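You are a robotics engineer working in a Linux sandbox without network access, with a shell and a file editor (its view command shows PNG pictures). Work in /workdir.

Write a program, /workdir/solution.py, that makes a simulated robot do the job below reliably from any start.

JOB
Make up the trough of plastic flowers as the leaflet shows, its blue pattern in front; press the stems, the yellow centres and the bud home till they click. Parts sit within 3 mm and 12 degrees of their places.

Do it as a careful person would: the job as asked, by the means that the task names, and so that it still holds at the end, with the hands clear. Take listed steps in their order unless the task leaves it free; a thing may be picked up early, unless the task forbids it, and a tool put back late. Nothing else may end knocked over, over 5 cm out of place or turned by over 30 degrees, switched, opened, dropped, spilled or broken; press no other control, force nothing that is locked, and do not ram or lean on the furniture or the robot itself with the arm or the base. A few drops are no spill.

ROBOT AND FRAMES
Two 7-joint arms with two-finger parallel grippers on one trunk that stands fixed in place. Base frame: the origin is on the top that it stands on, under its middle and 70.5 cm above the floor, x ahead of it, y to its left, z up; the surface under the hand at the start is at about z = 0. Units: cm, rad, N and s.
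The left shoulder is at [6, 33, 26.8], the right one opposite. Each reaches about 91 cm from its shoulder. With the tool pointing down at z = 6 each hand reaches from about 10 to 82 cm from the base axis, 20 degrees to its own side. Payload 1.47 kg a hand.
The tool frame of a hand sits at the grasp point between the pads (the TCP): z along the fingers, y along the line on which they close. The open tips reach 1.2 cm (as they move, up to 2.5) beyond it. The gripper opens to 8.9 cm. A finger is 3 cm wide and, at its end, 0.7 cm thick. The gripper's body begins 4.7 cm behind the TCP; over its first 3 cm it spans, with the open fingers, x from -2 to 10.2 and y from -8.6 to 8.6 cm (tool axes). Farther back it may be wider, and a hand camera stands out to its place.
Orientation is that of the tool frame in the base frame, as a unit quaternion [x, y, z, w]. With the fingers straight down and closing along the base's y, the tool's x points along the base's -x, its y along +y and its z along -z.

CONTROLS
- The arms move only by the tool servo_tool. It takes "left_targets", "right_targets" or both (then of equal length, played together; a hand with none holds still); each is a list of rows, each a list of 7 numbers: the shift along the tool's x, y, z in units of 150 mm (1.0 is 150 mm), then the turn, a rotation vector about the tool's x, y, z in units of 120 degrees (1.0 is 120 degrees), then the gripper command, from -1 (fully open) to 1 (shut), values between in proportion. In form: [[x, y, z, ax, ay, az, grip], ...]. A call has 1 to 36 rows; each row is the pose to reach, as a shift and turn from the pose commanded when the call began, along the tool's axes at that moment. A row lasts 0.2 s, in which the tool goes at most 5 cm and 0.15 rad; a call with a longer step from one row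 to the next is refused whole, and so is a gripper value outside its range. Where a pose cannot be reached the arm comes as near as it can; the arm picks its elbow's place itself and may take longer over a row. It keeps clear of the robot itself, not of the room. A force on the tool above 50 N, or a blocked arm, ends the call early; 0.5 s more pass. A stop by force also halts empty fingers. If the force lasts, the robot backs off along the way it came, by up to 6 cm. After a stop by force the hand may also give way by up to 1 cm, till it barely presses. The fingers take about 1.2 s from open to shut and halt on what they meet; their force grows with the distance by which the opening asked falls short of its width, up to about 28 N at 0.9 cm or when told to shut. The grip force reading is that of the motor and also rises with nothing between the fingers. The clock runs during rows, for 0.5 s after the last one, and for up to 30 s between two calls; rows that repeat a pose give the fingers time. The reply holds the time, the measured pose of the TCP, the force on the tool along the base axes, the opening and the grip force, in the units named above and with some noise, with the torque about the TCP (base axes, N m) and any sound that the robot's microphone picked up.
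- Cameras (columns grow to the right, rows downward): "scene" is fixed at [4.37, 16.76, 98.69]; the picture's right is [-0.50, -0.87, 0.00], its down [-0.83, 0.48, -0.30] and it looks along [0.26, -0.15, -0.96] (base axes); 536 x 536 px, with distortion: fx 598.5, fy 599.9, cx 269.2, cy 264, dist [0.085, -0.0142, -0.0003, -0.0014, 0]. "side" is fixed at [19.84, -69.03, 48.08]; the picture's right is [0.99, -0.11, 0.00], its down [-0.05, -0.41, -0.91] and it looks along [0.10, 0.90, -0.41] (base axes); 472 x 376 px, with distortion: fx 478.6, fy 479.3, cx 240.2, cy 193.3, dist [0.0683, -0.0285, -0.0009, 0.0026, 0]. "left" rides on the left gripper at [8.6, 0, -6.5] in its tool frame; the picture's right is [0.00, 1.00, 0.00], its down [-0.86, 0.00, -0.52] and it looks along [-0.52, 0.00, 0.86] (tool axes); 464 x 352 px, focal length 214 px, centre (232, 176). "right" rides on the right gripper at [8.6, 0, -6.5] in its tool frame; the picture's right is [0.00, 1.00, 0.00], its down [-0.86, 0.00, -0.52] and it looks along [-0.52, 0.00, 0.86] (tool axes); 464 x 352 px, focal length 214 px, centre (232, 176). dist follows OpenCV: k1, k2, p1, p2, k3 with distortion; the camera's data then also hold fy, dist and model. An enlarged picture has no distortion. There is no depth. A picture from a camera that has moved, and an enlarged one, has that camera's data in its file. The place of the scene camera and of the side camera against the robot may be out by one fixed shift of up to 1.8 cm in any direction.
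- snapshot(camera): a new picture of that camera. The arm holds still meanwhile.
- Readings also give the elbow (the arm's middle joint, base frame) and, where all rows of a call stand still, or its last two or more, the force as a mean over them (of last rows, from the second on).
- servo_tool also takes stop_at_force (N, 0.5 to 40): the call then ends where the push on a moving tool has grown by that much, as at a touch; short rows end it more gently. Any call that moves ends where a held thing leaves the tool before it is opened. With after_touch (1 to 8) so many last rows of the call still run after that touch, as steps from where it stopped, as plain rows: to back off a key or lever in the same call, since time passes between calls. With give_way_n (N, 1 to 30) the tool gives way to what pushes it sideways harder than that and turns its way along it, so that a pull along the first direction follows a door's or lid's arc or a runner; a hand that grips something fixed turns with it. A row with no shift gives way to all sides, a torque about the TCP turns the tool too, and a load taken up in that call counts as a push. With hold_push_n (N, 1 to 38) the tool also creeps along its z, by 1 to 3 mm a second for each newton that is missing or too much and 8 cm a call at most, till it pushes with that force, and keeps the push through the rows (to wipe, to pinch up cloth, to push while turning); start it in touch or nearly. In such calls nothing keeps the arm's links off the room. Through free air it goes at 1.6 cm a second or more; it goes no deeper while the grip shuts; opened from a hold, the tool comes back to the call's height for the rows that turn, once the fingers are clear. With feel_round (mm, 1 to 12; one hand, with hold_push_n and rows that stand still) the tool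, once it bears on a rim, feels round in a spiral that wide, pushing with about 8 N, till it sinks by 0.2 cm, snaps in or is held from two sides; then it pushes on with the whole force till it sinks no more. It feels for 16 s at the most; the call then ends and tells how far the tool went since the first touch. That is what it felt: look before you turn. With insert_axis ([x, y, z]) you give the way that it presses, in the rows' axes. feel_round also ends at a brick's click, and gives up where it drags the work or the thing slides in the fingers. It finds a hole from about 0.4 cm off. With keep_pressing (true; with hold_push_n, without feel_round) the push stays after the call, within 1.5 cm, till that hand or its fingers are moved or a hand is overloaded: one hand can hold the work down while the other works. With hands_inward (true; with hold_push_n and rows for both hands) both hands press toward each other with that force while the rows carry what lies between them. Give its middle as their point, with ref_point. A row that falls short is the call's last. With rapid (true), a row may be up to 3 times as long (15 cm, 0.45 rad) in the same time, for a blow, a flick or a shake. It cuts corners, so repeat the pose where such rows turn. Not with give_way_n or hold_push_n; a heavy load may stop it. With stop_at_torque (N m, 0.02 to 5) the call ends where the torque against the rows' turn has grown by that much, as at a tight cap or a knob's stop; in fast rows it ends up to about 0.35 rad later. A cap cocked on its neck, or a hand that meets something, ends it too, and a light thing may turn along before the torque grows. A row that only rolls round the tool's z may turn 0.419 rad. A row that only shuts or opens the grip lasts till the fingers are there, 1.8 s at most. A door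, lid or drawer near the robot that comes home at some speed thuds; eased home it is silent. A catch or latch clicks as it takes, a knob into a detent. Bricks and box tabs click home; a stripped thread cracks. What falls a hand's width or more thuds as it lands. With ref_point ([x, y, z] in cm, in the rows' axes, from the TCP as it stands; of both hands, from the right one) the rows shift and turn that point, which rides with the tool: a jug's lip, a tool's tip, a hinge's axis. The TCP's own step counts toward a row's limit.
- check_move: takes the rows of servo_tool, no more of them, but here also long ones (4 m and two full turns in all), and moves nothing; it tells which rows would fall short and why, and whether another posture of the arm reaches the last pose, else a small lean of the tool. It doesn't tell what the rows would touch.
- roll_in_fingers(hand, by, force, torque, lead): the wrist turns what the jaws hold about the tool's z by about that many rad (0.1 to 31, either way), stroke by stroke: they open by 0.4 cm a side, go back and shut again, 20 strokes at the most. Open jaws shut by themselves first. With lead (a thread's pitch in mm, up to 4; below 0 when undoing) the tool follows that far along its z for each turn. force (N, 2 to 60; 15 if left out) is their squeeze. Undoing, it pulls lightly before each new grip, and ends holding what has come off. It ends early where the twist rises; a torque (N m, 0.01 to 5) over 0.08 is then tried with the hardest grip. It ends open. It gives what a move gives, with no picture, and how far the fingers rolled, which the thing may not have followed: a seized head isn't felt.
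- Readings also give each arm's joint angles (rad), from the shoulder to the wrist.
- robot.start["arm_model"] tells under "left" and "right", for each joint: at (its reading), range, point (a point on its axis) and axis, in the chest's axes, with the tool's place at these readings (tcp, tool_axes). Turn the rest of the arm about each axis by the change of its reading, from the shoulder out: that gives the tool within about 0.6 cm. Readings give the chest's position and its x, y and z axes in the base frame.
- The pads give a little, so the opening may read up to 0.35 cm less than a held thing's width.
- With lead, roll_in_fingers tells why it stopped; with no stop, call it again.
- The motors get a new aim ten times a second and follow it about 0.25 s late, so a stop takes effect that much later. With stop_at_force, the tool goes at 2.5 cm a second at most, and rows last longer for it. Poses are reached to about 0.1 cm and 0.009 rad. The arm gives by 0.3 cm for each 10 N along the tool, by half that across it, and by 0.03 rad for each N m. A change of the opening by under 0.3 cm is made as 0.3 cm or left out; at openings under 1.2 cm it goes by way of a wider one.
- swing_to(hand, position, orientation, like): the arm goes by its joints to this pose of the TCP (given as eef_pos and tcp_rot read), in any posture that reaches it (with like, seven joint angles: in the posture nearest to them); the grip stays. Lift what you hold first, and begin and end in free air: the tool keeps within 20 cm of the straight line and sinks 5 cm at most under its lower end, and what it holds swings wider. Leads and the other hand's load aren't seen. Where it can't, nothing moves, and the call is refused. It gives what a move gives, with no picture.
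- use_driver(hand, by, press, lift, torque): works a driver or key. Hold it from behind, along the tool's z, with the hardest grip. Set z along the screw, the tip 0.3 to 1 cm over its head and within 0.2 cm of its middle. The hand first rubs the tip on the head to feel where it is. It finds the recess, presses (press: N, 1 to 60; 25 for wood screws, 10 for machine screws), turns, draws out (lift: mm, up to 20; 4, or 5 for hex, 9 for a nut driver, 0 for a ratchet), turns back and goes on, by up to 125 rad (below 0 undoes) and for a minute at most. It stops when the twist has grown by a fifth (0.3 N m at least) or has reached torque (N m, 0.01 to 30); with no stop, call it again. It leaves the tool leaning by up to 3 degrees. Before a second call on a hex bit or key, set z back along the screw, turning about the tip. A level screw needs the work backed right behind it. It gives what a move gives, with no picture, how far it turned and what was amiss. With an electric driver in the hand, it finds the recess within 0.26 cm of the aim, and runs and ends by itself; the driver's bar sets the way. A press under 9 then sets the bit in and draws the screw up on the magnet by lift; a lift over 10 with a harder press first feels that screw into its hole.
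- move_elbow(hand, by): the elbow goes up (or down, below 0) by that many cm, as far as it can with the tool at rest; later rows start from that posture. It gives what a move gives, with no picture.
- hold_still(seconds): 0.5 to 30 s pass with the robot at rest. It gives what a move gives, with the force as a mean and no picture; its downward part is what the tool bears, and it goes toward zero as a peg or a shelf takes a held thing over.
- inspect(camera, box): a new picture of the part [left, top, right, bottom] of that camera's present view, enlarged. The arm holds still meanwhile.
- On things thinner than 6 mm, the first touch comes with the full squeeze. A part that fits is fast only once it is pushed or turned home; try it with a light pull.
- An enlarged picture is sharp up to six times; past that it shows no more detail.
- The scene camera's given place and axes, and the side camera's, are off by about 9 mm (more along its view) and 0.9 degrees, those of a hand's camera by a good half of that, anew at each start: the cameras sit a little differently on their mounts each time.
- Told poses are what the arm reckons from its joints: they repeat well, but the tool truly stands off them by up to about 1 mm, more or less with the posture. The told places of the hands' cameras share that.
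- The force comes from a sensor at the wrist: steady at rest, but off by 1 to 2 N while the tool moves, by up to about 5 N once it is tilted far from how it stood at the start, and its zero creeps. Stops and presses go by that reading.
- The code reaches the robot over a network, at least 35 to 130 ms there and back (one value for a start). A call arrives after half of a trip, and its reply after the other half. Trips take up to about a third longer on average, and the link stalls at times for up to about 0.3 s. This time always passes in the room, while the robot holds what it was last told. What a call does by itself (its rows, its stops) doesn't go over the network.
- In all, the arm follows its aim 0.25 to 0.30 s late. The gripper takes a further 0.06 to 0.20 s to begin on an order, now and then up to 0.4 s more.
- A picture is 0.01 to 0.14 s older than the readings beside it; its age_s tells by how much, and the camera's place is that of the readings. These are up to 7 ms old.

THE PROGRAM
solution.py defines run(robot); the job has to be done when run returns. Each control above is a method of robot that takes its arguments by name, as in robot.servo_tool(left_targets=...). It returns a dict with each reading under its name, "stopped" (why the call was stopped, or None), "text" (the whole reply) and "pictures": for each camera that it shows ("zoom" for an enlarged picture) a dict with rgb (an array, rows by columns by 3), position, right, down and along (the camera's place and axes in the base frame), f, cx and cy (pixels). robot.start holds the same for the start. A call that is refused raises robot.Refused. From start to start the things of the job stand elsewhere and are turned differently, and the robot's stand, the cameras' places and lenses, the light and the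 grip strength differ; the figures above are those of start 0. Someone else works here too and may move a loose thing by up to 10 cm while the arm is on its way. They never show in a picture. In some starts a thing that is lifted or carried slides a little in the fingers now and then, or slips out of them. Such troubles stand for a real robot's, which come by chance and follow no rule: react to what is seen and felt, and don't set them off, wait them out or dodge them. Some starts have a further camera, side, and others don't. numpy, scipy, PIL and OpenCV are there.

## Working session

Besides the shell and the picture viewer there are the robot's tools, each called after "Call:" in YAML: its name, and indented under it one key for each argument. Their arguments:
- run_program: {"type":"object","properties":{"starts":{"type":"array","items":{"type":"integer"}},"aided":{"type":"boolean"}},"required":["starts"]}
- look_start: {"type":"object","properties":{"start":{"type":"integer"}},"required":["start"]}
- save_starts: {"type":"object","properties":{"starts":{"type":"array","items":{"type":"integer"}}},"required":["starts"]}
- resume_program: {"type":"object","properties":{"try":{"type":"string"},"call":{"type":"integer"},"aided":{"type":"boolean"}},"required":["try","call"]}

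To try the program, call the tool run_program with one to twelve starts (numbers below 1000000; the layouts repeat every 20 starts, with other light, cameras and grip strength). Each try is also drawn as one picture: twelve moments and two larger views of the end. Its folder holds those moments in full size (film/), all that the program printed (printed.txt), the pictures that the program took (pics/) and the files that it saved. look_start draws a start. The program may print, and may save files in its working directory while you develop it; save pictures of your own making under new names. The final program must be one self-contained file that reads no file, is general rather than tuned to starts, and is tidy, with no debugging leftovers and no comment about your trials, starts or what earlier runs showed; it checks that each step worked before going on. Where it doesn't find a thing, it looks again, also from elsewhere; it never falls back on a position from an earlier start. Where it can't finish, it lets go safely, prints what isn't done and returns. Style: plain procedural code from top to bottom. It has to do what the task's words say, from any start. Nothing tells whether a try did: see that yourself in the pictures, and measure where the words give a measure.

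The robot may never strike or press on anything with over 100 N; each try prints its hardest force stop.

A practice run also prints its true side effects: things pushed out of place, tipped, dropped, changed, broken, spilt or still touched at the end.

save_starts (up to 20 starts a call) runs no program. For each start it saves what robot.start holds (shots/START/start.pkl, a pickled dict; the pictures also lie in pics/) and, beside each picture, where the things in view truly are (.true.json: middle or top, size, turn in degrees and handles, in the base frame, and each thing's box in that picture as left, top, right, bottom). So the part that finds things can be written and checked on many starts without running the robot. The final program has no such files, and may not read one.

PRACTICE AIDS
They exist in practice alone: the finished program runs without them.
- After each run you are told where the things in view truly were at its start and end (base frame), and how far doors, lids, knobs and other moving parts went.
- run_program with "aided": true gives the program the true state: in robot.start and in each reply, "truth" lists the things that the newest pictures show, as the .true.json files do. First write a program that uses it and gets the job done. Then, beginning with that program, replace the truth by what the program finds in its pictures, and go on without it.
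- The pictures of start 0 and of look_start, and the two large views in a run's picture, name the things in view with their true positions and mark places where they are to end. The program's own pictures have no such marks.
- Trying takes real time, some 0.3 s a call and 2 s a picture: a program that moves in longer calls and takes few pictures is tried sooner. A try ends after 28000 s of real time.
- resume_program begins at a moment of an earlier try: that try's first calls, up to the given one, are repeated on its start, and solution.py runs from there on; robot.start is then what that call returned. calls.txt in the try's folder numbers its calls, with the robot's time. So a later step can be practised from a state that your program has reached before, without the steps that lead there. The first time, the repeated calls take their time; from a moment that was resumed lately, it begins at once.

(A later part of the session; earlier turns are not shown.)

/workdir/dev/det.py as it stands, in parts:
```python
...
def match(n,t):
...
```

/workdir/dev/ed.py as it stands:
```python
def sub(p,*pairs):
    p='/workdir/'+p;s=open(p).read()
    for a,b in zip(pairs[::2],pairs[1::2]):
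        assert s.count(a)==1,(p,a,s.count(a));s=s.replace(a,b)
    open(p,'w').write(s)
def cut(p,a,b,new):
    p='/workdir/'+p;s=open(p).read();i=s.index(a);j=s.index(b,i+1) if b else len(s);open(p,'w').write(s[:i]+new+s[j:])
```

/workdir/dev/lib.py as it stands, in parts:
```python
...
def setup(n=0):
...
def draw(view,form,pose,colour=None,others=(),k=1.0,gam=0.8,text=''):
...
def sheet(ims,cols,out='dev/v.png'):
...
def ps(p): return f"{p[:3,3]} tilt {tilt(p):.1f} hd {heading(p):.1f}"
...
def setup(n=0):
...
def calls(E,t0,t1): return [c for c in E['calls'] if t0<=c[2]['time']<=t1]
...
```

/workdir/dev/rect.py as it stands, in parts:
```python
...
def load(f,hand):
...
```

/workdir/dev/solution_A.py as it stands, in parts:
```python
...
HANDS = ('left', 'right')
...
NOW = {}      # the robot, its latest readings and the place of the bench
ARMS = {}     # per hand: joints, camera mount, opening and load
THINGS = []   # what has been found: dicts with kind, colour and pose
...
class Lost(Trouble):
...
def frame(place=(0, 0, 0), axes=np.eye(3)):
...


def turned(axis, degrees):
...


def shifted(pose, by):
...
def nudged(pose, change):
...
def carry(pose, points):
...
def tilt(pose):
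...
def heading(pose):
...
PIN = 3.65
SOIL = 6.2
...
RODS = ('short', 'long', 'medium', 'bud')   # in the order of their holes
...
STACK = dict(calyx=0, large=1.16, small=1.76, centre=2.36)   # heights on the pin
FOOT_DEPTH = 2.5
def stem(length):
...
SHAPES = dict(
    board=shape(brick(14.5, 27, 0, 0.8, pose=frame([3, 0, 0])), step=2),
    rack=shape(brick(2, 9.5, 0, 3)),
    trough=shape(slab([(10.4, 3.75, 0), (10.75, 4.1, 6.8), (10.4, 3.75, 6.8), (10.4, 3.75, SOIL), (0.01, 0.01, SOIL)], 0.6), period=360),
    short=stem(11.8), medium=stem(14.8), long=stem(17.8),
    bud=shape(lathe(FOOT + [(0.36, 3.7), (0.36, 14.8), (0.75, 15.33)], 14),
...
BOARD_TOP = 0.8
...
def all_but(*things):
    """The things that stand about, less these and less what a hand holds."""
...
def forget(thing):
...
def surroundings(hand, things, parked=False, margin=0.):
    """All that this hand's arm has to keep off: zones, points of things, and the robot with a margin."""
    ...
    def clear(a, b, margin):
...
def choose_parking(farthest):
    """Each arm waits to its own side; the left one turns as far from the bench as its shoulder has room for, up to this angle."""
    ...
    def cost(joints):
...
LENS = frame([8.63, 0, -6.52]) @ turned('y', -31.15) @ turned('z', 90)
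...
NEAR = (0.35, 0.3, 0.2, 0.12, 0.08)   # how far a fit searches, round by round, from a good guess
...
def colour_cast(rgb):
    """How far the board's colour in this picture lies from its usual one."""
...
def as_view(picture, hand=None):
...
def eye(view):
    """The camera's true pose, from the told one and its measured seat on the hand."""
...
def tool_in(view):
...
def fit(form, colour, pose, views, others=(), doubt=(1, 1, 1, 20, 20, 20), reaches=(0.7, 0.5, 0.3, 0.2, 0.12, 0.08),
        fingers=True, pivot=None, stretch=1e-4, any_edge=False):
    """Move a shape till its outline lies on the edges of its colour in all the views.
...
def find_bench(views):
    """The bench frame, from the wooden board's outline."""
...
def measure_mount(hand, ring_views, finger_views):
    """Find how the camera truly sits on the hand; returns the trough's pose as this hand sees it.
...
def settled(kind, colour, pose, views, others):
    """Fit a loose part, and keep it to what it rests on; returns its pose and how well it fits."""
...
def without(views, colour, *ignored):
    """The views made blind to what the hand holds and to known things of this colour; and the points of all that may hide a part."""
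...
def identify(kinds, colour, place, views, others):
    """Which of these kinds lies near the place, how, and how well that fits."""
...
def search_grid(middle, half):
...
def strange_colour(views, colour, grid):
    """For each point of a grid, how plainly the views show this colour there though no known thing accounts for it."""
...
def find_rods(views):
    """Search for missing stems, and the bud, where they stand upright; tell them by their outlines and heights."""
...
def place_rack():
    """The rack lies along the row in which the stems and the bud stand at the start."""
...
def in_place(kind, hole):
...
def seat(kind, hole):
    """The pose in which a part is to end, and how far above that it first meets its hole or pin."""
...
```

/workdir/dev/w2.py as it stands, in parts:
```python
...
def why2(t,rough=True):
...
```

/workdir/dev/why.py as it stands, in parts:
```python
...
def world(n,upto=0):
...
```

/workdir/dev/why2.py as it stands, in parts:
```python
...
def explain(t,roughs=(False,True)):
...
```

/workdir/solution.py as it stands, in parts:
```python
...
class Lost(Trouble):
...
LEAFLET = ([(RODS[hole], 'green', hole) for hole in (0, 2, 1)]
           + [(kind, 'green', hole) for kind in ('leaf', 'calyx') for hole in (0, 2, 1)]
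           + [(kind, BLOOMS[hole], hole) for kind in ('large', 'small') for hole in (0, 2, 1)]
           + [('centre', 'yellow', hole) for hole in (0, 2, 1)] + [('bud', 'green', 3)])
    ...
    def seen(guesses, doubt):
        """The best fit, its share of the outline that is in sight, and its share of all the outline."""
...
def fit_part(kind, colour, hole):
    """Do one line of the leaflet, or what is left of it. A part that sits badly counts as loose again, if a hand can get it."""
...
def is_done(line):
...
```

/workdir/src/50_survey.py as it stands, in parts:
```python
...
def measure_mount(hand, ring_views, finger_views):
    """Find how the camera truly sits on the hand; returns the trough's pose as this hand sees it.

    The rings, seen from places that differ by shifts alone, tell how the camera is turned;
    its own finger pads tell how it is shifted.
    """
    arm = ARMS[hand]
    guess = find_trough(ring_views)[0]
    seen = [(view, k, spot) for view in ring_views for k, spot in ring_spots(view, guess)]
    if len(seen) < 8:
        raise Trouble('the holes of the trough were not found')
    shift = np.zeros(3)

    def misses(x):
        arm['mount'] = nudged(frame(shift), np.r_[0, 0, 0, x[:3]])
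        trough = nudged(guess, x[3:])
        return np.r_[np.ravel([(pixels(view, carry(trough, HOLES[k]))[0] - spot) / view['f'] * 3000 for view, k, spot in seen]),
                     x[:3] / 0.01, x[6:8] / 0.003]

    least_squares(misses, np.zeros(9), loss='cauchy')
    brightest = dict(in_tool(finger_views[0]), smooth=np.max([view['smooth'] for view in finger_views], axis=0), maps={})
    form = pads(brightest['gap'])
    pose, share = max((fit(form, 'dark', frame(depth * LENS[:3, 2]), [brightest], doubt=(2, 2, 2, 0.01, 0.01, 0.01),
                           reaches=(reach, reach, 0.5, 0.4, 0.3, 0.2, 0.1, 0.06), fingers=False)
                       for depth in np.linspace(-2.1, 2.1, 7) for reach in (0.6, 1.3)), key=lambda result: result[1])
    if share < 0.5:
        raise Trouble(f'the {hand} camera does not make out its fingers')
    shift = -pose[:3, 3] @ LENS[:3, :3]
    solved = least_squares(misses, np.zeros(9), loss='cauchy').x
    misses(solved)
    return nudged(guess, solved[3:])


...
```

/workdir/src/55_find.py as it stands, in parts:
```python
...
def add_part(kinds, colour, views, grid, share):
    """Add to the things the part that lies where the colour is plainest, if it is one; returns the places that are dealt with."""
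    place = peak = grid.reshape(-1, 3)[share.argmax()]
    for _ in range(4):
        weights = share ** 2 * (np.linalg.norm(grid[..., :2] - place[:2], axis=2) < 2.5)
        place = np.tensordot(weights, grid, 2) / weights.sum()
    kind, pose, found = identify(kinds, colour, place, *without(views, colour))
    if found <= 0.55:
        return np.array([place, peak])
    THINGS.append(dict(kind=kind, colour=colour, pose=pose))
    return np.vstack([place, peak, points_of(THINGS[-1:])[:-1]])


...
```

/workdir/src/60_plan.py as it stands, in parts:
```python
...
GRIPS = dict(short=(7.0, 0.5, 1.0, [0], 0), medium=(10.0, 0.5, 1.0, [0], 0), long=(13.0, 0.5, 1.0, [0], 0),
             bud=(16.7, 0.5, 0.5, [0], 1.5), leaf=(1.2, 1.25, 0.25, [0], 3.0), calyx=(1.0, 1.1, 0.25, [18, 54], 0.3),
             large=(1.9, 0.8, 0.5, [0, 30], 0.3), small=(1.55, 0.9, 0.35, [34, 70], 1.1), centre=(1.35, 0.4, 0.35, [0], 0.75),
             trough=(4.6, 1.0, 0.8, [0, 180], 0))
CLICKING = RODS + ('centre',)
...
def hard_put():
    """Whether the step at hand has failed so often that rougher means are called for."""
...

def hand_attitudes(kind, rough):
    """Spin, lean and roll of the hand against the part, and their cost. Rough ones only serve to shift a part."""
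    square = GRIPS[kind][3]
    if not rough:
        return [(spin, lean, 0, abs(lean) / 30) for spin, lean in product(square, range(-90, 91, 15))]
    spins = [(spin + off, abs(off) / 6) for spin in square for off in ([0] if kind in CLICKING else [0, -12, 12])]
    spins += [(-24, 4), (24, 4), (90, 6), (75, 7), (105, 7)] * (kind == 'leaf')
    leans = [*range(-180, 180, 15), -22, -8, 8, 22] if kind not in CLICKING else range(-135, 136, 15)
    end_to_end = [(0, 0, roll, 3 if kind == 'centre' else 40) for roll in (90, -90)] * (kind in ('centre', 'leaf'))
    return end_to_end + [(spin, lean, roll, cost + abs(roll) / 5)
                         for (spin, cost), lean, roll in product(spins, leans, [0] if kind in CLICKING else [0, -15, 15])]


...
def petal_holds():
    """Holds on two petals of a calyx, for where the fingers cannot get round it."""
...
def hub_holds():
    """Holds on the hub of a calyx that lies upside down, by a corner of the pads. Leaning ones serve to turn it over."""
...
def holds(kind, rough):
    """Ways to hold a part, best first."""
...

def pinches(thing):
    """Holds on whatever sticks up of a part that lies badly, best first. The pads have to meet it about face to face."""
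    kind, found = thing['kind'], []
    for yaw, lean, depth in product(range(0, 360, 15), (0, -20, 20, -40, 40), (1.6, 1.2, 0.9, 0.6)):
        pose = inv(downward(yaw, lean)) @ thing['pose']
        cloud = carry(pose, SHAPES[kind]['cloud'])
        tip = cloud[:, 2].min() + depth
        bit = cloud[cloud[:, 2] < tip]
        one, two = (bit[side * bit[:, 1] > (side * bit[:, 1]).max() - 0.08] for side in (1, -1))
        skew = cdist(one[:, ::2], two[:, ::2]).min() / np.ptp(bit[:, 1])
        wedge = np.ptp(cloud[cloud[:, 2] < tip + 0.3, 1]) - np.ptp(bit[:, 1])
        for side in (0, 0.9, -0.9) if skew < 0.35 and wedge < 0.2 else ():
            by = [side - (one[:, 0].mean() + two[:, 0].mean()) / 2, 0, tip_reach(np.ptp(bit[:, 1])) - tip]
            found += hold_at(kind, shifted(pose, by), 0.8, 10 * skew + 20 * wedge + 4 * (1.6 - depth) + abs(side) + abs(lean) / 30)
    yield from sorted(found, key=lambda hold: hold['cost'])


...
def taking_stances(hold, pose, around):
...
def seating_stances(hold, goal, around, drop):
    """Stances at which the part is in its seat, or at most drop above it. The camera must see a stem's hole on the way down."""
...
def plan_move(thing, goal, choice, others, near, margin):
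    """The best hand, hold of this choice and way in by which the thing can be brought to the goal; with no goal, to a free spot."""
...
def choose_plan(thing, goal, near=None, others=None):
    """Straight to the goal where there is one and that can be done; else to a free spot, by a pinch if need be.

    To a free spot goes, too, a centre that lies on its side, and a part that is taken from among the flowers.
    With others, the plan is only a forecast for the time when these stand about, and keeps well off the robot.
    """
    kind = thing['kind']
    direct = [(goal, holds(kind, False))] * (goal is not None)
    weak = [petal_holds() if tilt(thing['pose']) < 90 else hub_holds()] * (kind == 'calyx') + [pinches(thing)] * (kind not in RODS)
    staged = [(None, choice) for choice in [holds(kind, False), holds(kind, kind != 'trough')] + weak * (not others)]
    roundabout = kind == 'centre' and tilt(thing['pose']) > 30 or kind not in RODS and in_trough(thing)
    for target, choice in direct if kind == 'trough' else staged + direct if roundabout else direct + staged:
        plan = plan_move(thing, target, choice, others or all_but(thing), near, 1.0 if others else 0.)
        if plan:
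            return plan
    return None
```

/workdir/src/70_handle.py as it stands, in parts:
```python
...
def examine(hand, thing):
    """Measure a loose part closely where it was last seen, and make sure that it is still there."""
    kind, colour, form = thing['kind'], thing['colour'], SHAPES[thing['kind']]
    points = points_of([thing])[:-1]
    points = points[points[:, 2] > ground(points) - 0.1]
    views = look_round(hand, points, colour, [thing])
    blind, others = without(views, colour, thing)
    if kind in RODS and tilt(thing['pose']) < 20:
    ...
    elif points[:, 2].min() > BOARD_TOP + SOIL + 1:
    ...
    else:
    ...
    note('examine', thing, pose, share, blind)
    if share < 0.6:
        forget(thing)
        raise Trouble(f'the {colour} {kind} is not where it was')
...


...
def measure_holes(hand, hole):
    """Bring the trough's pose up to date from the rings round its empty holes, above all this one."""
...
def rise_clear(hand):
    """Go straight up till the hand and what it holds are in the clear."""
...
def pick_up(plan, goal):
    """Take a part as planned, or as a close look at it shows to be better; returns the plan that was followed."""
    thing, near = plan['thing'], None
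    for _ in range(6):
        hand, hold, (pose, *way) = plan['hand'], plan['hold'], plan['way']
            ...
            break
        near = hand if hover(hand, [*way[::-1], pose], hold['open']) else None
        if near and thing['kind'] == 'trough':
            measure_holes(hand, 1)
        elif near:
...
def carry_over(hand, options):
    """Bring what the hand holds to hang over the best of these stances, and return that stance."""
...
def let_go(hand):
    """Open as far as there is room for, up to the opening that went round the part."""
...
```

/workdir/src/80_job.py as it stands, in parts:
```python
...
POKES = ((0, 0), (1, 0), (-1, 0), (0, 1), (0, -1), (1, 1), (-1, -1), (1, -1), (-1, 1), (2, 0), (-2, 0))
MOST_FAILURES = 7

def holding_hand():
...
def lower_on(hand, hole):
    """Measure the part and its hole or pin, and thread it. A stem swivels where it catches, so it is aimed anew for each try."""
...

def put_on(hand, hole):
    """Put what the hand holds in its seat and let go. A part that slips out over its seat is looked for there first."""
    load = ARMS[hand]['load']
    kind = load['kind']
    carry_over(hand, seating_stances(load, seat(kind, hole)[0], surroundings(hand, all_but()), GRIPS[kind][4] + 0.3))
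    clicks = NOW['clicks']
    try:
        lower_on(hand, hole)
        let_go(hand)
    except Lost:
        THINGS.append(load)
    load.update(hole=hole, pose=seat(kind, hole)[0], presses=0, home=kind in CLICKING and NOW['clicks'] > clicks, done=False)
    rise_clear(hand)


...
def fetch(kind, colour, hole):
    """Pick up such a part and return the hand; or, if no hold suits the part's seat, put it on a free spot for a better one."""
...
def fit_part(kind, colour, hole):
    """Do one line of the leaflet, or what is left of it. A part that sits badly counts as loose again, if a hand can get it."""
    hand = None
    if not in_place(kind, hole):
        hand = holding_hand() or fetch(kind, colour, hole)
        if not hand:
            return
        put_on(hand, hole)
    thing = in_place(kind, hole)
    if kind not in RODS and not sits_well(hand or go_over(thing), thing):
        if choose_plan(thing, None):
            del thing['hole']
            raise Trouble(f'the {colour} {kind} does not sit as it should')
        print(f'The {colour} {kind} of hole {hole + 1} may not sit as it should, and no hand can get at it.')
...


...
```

View /workdir/dev/v.png

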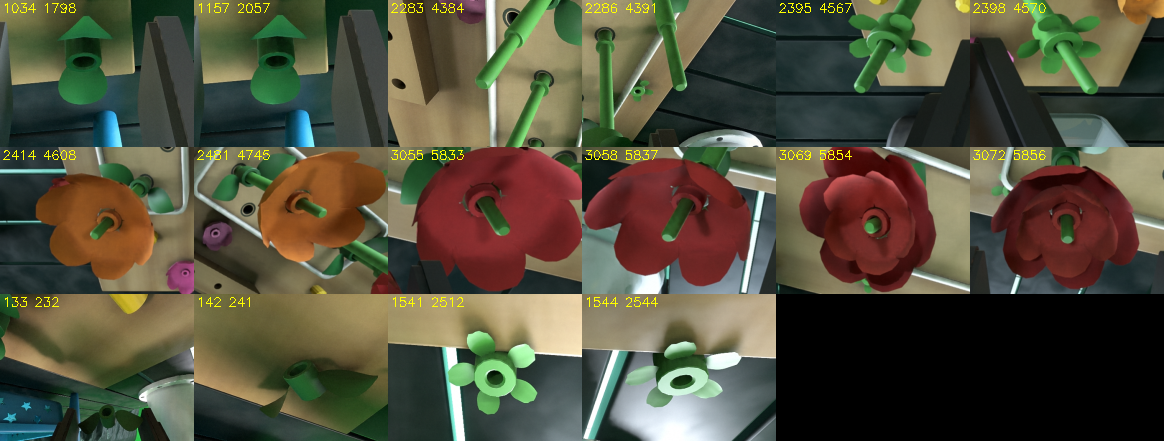

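```bash
cd /workdir; export OMP_NUM_THREADS=1 OPENBLAS_NUM_THREADS=1
cat > dev/re39.py <<'EOF'
exec(open('/workdir/dev/lib.py').read())
import re
def pics(n,run='039'):
    T={int(l.split()[0]):float(l.split()[1]) for l in open(f'runs/{run}_start{n}/calls.txt')};o=[]
    for f in glob.glob(f'runs/{run}_start{n}/pics/*.json'):
        m=re.match(r'(\d+)_(\w+)\.json',os.path.basename(f))
        if m and int(m[1]): o.append((int(m[1]),T.get(int(m[1]),0),m[2],f))
    return sorted(o)
def W(p,hand,gap):
    d=json.load(open(p[3]));d['rgb']=cv2.imread(p[3][:-4]+'png')[:,:,::-1]
    T=frame(d['position'],Rotation.from_matrix(np.array([d['right'],d['down'],d['along']]).T).as_matrix())@inv(LENS)
    NOW['read']=dict(NOW['read'],**{hand+'_eef_pos':T[:3,3],hand+'_tcp_rot':Rotation.from_matrix(T[:3,:3]).as_quat(),hand+'_finger_gap':gap})
    return as_view(d,hand)
def resurvey(n):
    setup(n%20);P=pics(n);NOW.update(unknown=[],clicks=0,whim=0.,chance=np.random.default_rng(0),shunned=Counter());views=[];wholes=[]
    for hand,k in (('right',0),('left',13)):
        ARMS[hand]['cast']=colour_cast(cv2.imread(P[k][3][:-4]+'png')[:,:,::-1]);ARMS[hand]['mount']=np.eye(4)
        wholes.append(W(P[k],hand,8.87));vs=[W(p,hand,5.) for p in P[k+1:k+13]];views+=vs[0::3];tr=measure_mount(hand,vs[1::3],vs[2::3])
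    B0=NOW['bench'];NOW['bench']=fit(SHAPES['board'],'wood',find_bench(wholes),views+wholes,doubt=(2,2,.01,.01,.01,3),reaches=(2,1.5,1,.6,.4))[0];choose_parking(2.9)
    THINGS[:]=[dict(kind='trough',colour='grey',pose=frame([*tr[:2,3],BOARD_TOP])@turned('z',heading(tr)))]
    print(n,'bench err',(NOW['bench']-B0)[:2,3],round(heading(NOW['bench']),1),'trough',ps(tr),'casts',[ARMS[h]['cast'] for h in HANDS])
    for hand in HANDS: NOW['read'][hand+'_joint angles']=ARMS[hand]['park']
    return P,views,wholes
EOF
cat > /tmp/a.py <<'EOF'
exec(open('/workdir/dev/re39.py').read())
P,views,wholes=resurvey(216);ims=[]
for kind,col,hole,ks,yaw,mid in (('large','orange',2,(2411,2418),-31,(30.4,5.6)),('large','orange',2,(2478,2486),-31,(30.4,5.6)),('small','red',0,(3068,3073),-164,(30.5,20.6))):
    ps_=[p for p in P if ks[0]<=p[0]<=ks[1]];z=BOARD_TOP+SOIL-FOOT_DEPTH+SHAPES[RODS[hole]]['height']-PIN+STACK[kind];G=frame([*mid,z])@turned('z',yaw)
    for hand in HANDS:
        vs=[W(p,hand,6.) for p in ps_];q,s=fit(SHAPES[kind],col,G,vs,doubt=(.12,.12,.2,2,2,15),reaches=NEAR,any_edge=True);o=inv(G)@q
        print(kind,hand,[p[0] for p in ps_],round(s,2),o[:3,3],round(tilt(o)),round(heading(o)))
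        if hand=='right' and len(ims)<4: ims+=[draw(v,SHAPES[kind],q,k=.55) for v in vs[:2]]
sheet(ims,4)
EOF
cat > /tmp/b.py <<'EOF'
exec(open('/workdir/dev/re39.py').read())
P,views,wholes=resurvey(214)
H=[p for p in P if abs(json.load(open(p[3]))['position'][2]-38)<.3];print(len(H),[round(p[1]) for p in H[24::8]])
find_rods(views+wholes);place_rack();THINGS[:]=[t for t in THINGS if t['kind'] not in RODS]
for grp in (H[-8:],H[-24:-16]):
    vs=[W(p,'right' if k<4 else 'left',8.87) for k,p in enumerate(grp)]
    g=search_grid(np.array([23.7,35.8]),(4,4));s=strange_colour(vs,'green',g);pl=g.reshape(-1,3)[s.argmax()]
    k,q,f=identify(['leaf'],'green',pl,*without(vs,'green'));print('peak',round(s.max(),2),pl,k,round(f,2),q is not None and (carry(q,SHAPES['leaf']['middle']),round(tilt(q))))
P,views,wholes=resurvey(202);find_rods(views+wholes);place_rack()
t=dict(kind='calyx',colour='green',pose=frame([18.2,29.9,0])@turned('z',165));THINGS.append(t)
for hand in HANDS:
    vs=[W(p,hand,4.5) for p in P if p[0] in(1541,1544)];q,s=settled('calyx','green',t['pose'],vs,());print(hand,ps(q),round(s,2))
for B in (NOW['bench'],frame([30.5,18,0])):
    NOW['bench']=B;t0=time.time();p=choose_plan(t,None);print('plan',p and (p['hand'],round(p['cost']),round(p['hold']['width'],1),round(180-tilt(p['way'][0]))),round(time.time()-t0))
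EOF
(timeout 100 python /tmp/a.py > /tmp/a.txt 2>&1 &); timeout 120 python /tmp/b.py 2>&1 | tail -12 | cut -c1-220; sleep 1; tail -9 /tmp/a.txt | cut -c1-220
```

```text
214 bench err [-0.001  0.012] 0.1 trough [30.473 12.962  0.793] tilt 0.2 hd -89.9 casts [array([0.009, 0.031]), array([0.032, 0.062])]
90 [144, 365, 1442, 1556, 1669, 1782, 1898, 2032, 2117]
peak 0.74 [23.95  35.8    1.689] leaf 0.44 (array([23.639, 35.745,  1.809]), 76)
peak 0.75 [23.7   35.8    1.689] leaf 0.35 (array([23.974, 35.581,  2.044]), 38)
202 bench err [-0.093  0.091] -0.1 trough [30.497 18.009  0.737] tilt 0.1 hd -90.1 casts [array([-0.012,  0.03 ]), array([-0.007,  0.046])]
left [18.01  29.772  0.001] tilt 0.5 hd 166.8 0.76
right [18.662 29.888  0.829] tilt 0.8 hd 167.5 0.72
plan None 20
plan None 19
216 bench err [-0.324  0.259] 0.1 trough [29.998 12.945  1.445] tilt 0.1 hd -90.0 casts [array([-0.055, -0.002]), array([-0.021,  0.027])]
large left [2414, 2417] 0.78 [-0.099  0.392  0.457] 2 1
large right [2414, 2417] 0.56 [ 0.516 -0.124  0.119] 2 3
large left [2481, 2484] 0.61 [-0.208 -0.128  0.129] 1 1
large right [2481, 2484] 0.93 [-0.123  0.383  0.075] 2 2
small left [3069, 3072] 0.81 [-0.344  0.228  0.373] 1 2
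small right [3069, 3072] 0.39 [ 0.22   0.027 -0.38 ] 1 -4
```

View /workdir/dev/v.png

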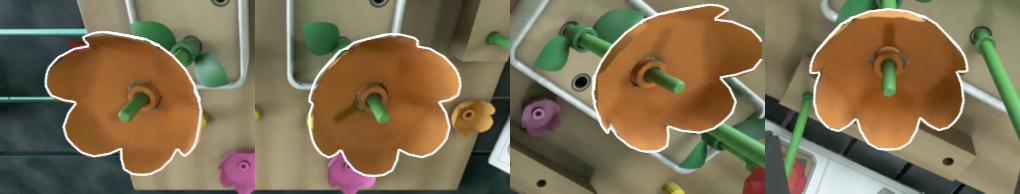

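```bash
cd /workdir; export OMP_NUM_THREADS=1 OPENBLAS_NUM_THREADS=1
cat > /tmp/e1.py <<'EOF'
exec(open('dev/ed.py').read())
sub('src/50_survey.py','''    The rings, seen from places that differ by shifts alone, tell how the camera is turned;
    its own finger pads tell how it is shifted.
''','''    The rings, seen from places that differ by shifts alone, tell how the camera is turned, and
    how high it is over the soil; its own finger pads tell how it is shifted otherwise.
''','''    least_squares(misses, np.zeros(9), loss='cauchy')
    brightest''','''    too_high = nudged(guess, least_squares(misses, np.zeros(9), loss='cauchy').x[3:])[2, 3] - BOARD_TOP
    level = frame(axes=tool_in(ring_views[0])[:3, :3].T)
    brightest''','''    pose, share = max((fit(form, 'dark', frame(depth * LENS[:3, 2]), [brightest], doubt=(2, 2, 2, 0.01, 0.01, 0.01),
                           reaches=(reach, reach, 0.5, 0.4, 0.3, 0.2, 0.1, 0.06), fingers=False)
                       for depth in np.linspace(-2.1, 2.1, 7) for reach in (0.6, 1.3)), key=lambda result: result[1])
''','''    pose, share = max((fit(form, 'dark', frame(carry(level, [x, y, too_high])), [brightest], doubt=(2, 2, 0.02, 0.01, 0.01, 0.01),
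                           reaches=(0.7, 0.7, 0.5, 0.4, 0.3, 0.2, 0.1, 0.06), fingers=False, pivot=frame(form['middle']) @ level)
                       for x, y in product((0, -0.7, 0.7), repeat=2)), key=lambda result: result[1])
''')
EOF
cp src/50_survey.py /tmp/50_old.py; python /tmp/e1.py
cat > /tmp/a.py <<'EOF'
exec(open('/workdir/dev/re39.py').read())
_f=fit;S=[]
def fit(*a,**k):
    r=_f(*a,**k);S.append(r[1]);return r
new=measure_mount;G=dict(globals());exec(open('/tmp/50_old.py').read(),G);old=G['measure_mount']
for n in (216,212,213,214,217,218,219,202,209):
    setup(n%20);P=pics(n);NOW['unknown']=[];o=[]
    for hand,k in (('right',0),('left',13)):
        ARMS[hand]['cast']=colour_cast(cv2.imread(P[k][3][:-4]+'png')[:,:,::-1]);vs=[W(p,hand,5.) for p in P[k+1:k+13]]
        for f in (old,new):
            S.clear();ARMS[hand]['mount']=np.eye(4);e=f(hand,vs[1::3],vs[2::3])[:3,3]-NOW['bench'][:3,3]-[0,0,.8];o.append(f"{e.round(2)}s{max(S):.2f}")
    print(n,*o,flush=True)
EOF
cat > /tmp/b.py <<'EOF'
exec(open('/workdir/dev/why2.py').read());exec(open('/workdir/dev/re39.py').read())
P,views,wholes=resurvey(202);find_rods(views+wholes);place_rack();NOW['bench']=frame([30.5,18,0])
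t=dict(kind='calyx',colour='green',pose=frame([18.2,29.9,0])@turned('z',165));THINGS.append(t)
explain(t,(True,))
P,views,wholes=resurvey(214)
vs=[W(p,'left',8.) for p in P if p[0] in (258,271)];print([p[0] for p in P if 250<p[0]<280],[(p[0],round(p[1])) for p in P if 1300<p[1]<1440][-8:])
EOF
(timeout 100 python /tmp/b.py > /tmp/b.txt 2>&1 &); timeout 150 python /tmp/a.py 2>&1 | tail -10 | tr -s ' ' | cut -c1-200; tail -7 /tmp/b.txt | cut -c1-330
```

```text
216 [-0.04 0.07 -0.13]s0.96 [-0.07 0.08 -0.01]s0.95 [-0.5 -0.05 0.65]s0.58 [-0.14 -0.07 -0.01]s0.82
212 [-0.05 -0. -0.27]s0.93 [ 0.01 -0.02 -0.01]s0.72 [ 0. -0.15 -0.06]s0.97 [-0. -0.15 -0.01]s0.97
213 [ 0.13 -0.01 -0.16]s0.95 [ 0.09 -0. -0. ]s0.78 [-0.04 -0.09 -0.01]s0.85 [-0.04 -0.09 -0.01]s0.85
214 [ 0.06 0. -0.05]s0.99 [ 0.06 -0. -0.02]s0.99 [-0.03 -0.04 -0.01]s1.00 [-0.03 -0.04 -0. ]s1.00
217 [-0.1 0.04 -0.13]s0.99 [-0.12 0.04 -0.01]s0.98 [-0.07 -0.12 0.03]s0.94 [-0.08 -0.12 0.01]s0.94
218 [-0.03 0.15 -0.03]s0.99 [-0.02 0.15 -0.02]s0.98 [ 0.04 -0.15 0.1 ]s0.95 [ 0.03 -0.16 0.02]s0.95
219 [-0.09 0.02 -0.11]s0.93 [-0.08 0.02 -0.02]s0.93 [ 0.06 0.02 -0.05]s1.00 [ 0.07 0.02 -0.03]s1.00
202 [-0.1 0.09 -0.09]s0.79 [-0.13 0.1 0.04]s0.74 [-0. 0.01 -0.06]s0.93 [ 0.01 0.01 -0.02]s0.93
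209 [-0.02 0.16 -0.15]s0.99 [-0.04 0.16 0. ]s0.96 [-0.12 -0.03 -0.03]s0.99 [-0.12 -0.03 -0.02]s0.99
202 bench err [-0.093  0.085] -0.1 trough [30.506 18.014  0.777] tilt 0.1 hd -90.1 casts [array([-0.012,  0.03 ]), array([-0.007,  0.046])]
-- calyx green [18.2  29.9   0.58] T 0 axis [0. 0. 1.] bench [30.5 18. ]
 rough True 0 stances
   left {} []
   right {} []
214 bench err [0.003 0.008] 0.1 trough [30.475 12.963  0.796] tilt 0.2 hd -89.9 casts [array([0.009, 0.031]), array([0.032, 0.062])]
[258, 265, 268, 271] [(752, 1354), (755, 1360), (767, 1385), (770, 1388), (773, 1391), (776, 1394), (793, 1436), (796, 1439)]
```

```bash
cd /workdir; export OMP_NUM_THREADS=1 OPENBLAS_NUM_THREADS=1
cat > /tmp/e1.py <<'EOF'
exec(open('dev/ed.py').read())
sub('src/50_survey.py','doubt=(2, 2, 0.02, 0.01, 0.01, 0.01)','doubt=(2, 2, 0.15, 0.01, 0.01, 0.01)')
sub('src/55_find.py','    if found <= 0.55:\n','    if found <= (0.3 if hard_put() and share.max() > 0.5 else 0.55):\n')
sub('src/70_handle.py','    if share < 0.6:\n        forget(thing)','    if share < (0.35 if hard_put() else 0.6):\n        forget(thing)',
'''    thing, near = plan['thing'], None
    for _ in range(6):''','''    thing, near, looks = plan['thing'], None, 0
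    for _ in range(8):''',
'''        if near and thing['kind'] == 'trough':
            measure_holes(hand, 1)''','''        looks += bool(near)
        if near and looks > 3:
            break
        if near and thing['kind'] == 'trough':
            measure_holes(hand, 1)''')
sub('src/80_job.py','MOST_FAILURES = 7','MOST_FAILURES = 9',
'''    """Put what the hand holds in its seat and let go. A part that slips out over its seat is looked for there first."""
    load = ARMS[hand]['load']
    kind = load['kind']
    carry_over(hand, seating_stances(load, seat(kind, hole)[0], surroundings(hand, all_but()), GRIPS[kind][4] + 0.3))
    clicks = NOW['clicks']
    try:
        lower_on(hand, hole)
        let_go(hand)
    except Lost:
        THINGS.append(load)
    load.update(hole=hole, pose=seat(kind, hole)[0], presses=0, home=kind in CLICKING and NOW['clicks'] > clicks, done=False)
    rise_clear(hand)
''','''    """Put what the hand holds in its seat and let go; returns the hand if it is still over the seat.

    A part that slips out may have fallen onto its stem, so it is looked for there first.
    """
    load = ARMS[hand]['load']
    kind, clicks, arrived = load['kind'], NOW['clicks'], False
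    try:
        carry_over(hand, seating_stances(load, seat(kind, hole)[0], surroundings(hand, all_but()), GRIPS[kind][4] + 0.3))
        clicks, arrived = NOW['clicks'], True
        lower_on(hand, hole)
        let_go(hand)
    except Lost as trouble:
        if kind in RODS and not arrived:
            raise
        print(f"{load['colour']} {kind}: {trouble}")
        THINGS.append(load)
    count_as_seated(load, hole, arrived and kind in CLICKING and NOW['clicks'] > clicks)
    rise_clear(hand)
    return hand if arrived else None
''',
'''def put_on(hand, hole):''','''def count_as_seated(thing, hole, home):
    thing.update(hole=hole, pose=seat(thing['kind'], hole)[0], presses=0, home=home, done=False)


def put_on(hand, hole):''',
'''    hand = None
    if not in_place(kind, hole):
        hand = holding_hand() or fetch(kind, colour, hole)
        if not hand:
            return
        put_on(hand, hole)
''','''    hand = None
    nowhere = not any((thing['kind'], thing['colour']) == (kind, colour) and 'hole' not in thing for thing in THINGS)
    if nowhere and not in_place(kind, hole) and kind not in RODS and NOW['whim'] > 4:
        THINGS.append(dict(kind=kind, colour=colour))
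        count_as_seated(THINGS[-1], hole, False)
    if not in_place(kind, hole):
        hand = holding_hand() or fetch(kind, colour, hole)
        if not hand:
            return
        hand = put_on(hand, hole)
''','''    """Do one line of the leaflet, or what is left of it. A part that sits badly counts as loose again, if a hand can get it."""''',
'''    """Do one line of the leaflet, or what is left of it.

    A part that is found nowhere else is looked for on its stem. One that sits badly counts as loose again, if a hand can get it.
    """''')
sub('src/60_plan.py','''def hand_attitudes(kind, rough):
    """Spin, lean and roll of the hand against the part, and their cost. Rough ones only serve to shift a part."""
    square = GRIPS[kind][3]
''','''def hand_attitudes(kind, rough):
    """Spin, lean and roll of the hand against the part, and their cost. Rough ones only serve to shift a part; 2 asks for finer steps."""
    square = GRIPS[kind][3]
    if rough == 2:
        return [(spin + off, lean, roll, abs(off) / 6 + abs(roll) / 5)
                for spin, off, lean, roll in product(square, range(-15, 19, 6), range(-38, 39, 4), (0, -7, 7, -14, 14))]
''','''def pinches(thing):''','''def fine_holds(kind):
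    """Rough holds in finer steps; they are only worked out when they are asked for."""
    yield from holds(kind, 2)


def pinches(thing):''',
'''    weak = [petal_holds() if tilt(thing['pose']) < 90 else hub_holds()] * (kind == 'calyx') + [pinches(thing)] * (kind not in RODS)
''','''    weak = [petal_holds() if tilt(thing['pose']) < 90 else hub_holds()] * (kind == 'calyx')
    weak += [pinches(thing), fine_holds(kind)] * (kind not in RODS)
''')
EOF
python /tmp/e1.py
sed -i 's/for n in (216,212,213,214,217,218,219,202,209)/for n in (216,212,213,202)/; s/for f in (old,new)/for f in (new,)/' /tmp/a.py
cat >> /tmp/a.py <<'EOF'
P,views,wholes=resurvey(214)
for ks in ((133,142),(258,265,268),(752,755),(767,770,773)):
  for hand in HANDS:
    vs=[W(p,hand,8.) for p in P if p[0] in ks];k,q,f=identify(['leaf'],'green',np.array([23.7,35.8,1.8]),*without(vs,'green'));print(ks,hand,round(f,2),q is not None and (carry(q,SHAPES['leaf']['middle']).round(1),round(tilt(q))),flush=True)
EOF
cat > /tmp/b.py <<'EOF'
exec(open('/workdir/dev/re39.py').read())
P,views,wholes=resurvey(202);find_rods(views+wholes);place_rack()
t=dict(kind='calyx',colour='green',pose=frame([18.15,29.9,0])@turned('z',165));THINGS.append(t);t0=time.time()
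H=holds('calyx',2);A=surroundings('left',all_but(t),parked=True);around=dict(A,robot=A['robot'][A['others']:]);print(len(H),round(time.time()-t0))
S=[(h,s) for h in H for s in taking_stances(h,t['pose'],around)];print(len(S),round(time.time()-t0),[(round(h['cost']),round(180-tilt(s[1])),round(heading(s[1]@turned('x',180)))) for h,s in S[:5]],flush=True)
p=plan_move(t,None,[h for h,s in S],all_but(t),None,0.);print('plan',p and (p['hand'],round(p['cost']),round(p['hold']['width'],1),round(180-tilt(p['way'][0]))),round(time.time()-t0))
EOF
(timeout 100 python /tmp/b.py > /tmp/b.txt 2>&1 &); timeout 90 python /tmp/a.py 2>&1 | tail -13 | tr -s ' ' | cut -c1-150; tail -3 /tmp/b.txt | cut -c1-330
```

```text
216 [-0.04 0.07 -0.13]s0.95 [-0.14 -0.07 -0.02]s0.82
212 [-0.05 -0. -0.26]s0.93 [ 0. -0.15 -0.06]s0.97
213 [ 0.13 -0.01 -0.16]s0.94 [-0.04 -0.09 -0.01]s0.85
202 [-0.06 0.09 -0.13]s0.78 [-0. 0.01 -0.06]s0.92
214 bench err [-0. 0.012] 0.1 trough [30.474 12.963 0.794] tilt 0.2 hd -89.9 casts [array([0.009, 0.031]), array([0.032, 0.062])]
(133, 142) left 0.23 (array([22.8, 34.6, 2.9]), 117)
(133, 142) right 0.28 (array([22.7, 34.8, 2.3]), 158)
(258, 265, 268) left 0.32 (array([22.2, 33.9, 2.9]), 49)
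(258, 265, 268) right 0.27 (array([20.8, 34. , 1.6]), 166)
(752, 755) left 0.23 (array([22.6, 35.3, 3.2]), 136)
(752, 755) right 0.19 (array([23.4, 34.6, 2.7]), 53)
(767, 770, 773) left 0.04 (array([20.8, 32.9, 1.7]), 0)
(767, 770, 773) right 0.04 (array([20.8, 32.9, 1.7]), 0)
```

```bash
cd /workdir; export OMP_NUM_THREADS=1 OPENBLAS_NUM_THREADS=1; tail -3 /tmp/b.txt | cut -c1-250; pkill -f /tmp/b.py; python dev/tidy.py; cp solution.py dev/solution_B.py; grep -nE "SOL|SLIP" dev/mock.py | cut -c1-230
(SOL=/workdir/solution.py SLIP=0.01 timeout 400 python dev/mock.py 3 1 > /tmp/m1.txt 2>&1 &) ; SOL=/workdir/solution.py SLIP=0.02 timeout 400 python dev/mock.py 0 2 > /tmp/m2.txt 2>&1; echo rc $?; sleep 2; for f in /tmp/m1.txt /tmp/m2.txt; do echo == $f; tail -n 12 $f | cut -c1-170; done
```

```text
14400 1
23 36 [(7, 34, -174), (7, 38, 6), (7, 34, 6), (7, 30, 6), (7, 26, 6)]
plan ('left', 27, np.float64(3.1), 38) 37
unused top set()
undefined set()
2416 lines
5:G=runpy.run_path(os.environ.get('SOL','solution.py'))['run'].__globals__
73:        if w and rng.random()<float(os.environ.get('SLIP',0)):
rc 0
== /tmp/m1.txt
== /tmp/m2.txt
   MOCK mount left [-0.28269529 -0.11389799 -0.05586363] [-0.15865856  0.28005245 -0.0889679 ]
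   MOCK mount right [ 0.15490685 -0.11508837  0.27969283] [-0.02841815  0.15621371 -0.17394589]
   MOCK slip short [36.08978171 -1.24759175  1.5       ] 90
green short: the green short is not in the fingers
   MOCK 783 DROP leaf 3.3 
   MOCK slip calyx [17.51711469 24.81967005  0.        ] 0
green calyx: the green calyx is not in the fingers
green calyx: the green calyx is not in its place
MOCK start 0: 0 bad, robot time 1880, pics 264, calls 1176, cpu 280, trough [30.5  8.   0.8] -90
```

```bash
cd /workdir; export OMP_NUM_THREADS=1 OPENBLAS_NUM_THREADS=1
cat > /tmp/c.py <<'EOF'
exec(open('/workdir/dev/why2.py').read())
world(3,6);kind,colour,hole=LEAFLET[6];THINGS[:]=[t for t in THINGS if t['kind']!=kind];NOW['whim']=6.
go_over=lambda t:'left';seen=[]
def sits_well(h,t): seen.append((t['kind'],t['hole'],t['pose'][:3,3].round(1)));return True
fit_part(kind,colour,hole);print('looked on stem:',seen,is_done(LEAFLET[6]))
for k in ('leaf','large','small','centre'): print(k,len(list(fine_holds(k))),end='; ',flush=True)
EOF
timeout 100 python /tmp/c.py 2>&1 | tail -4 | cut -c1-220; echo
for i in $(seq 60); do pgrep -f dev/mock.py >/dev/null || break; sleep 1; done; tail -n 6 /tmp/m1.txt | cut -c1-150
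cmp solution.py dev/solution_B.py && python -m py_compile solution.py && echo compiled; grep -nE "open\(|pickle|note\(|truth|imread|imwrite|\btrial|start [0-9]" solution.py | head
```

```text
looked on stem: [('calyx', 0, array([30.5, 20.5, 12.6]))] True
leaf 5140; large 14400; small 14400; centre 7200; 

compiled
```

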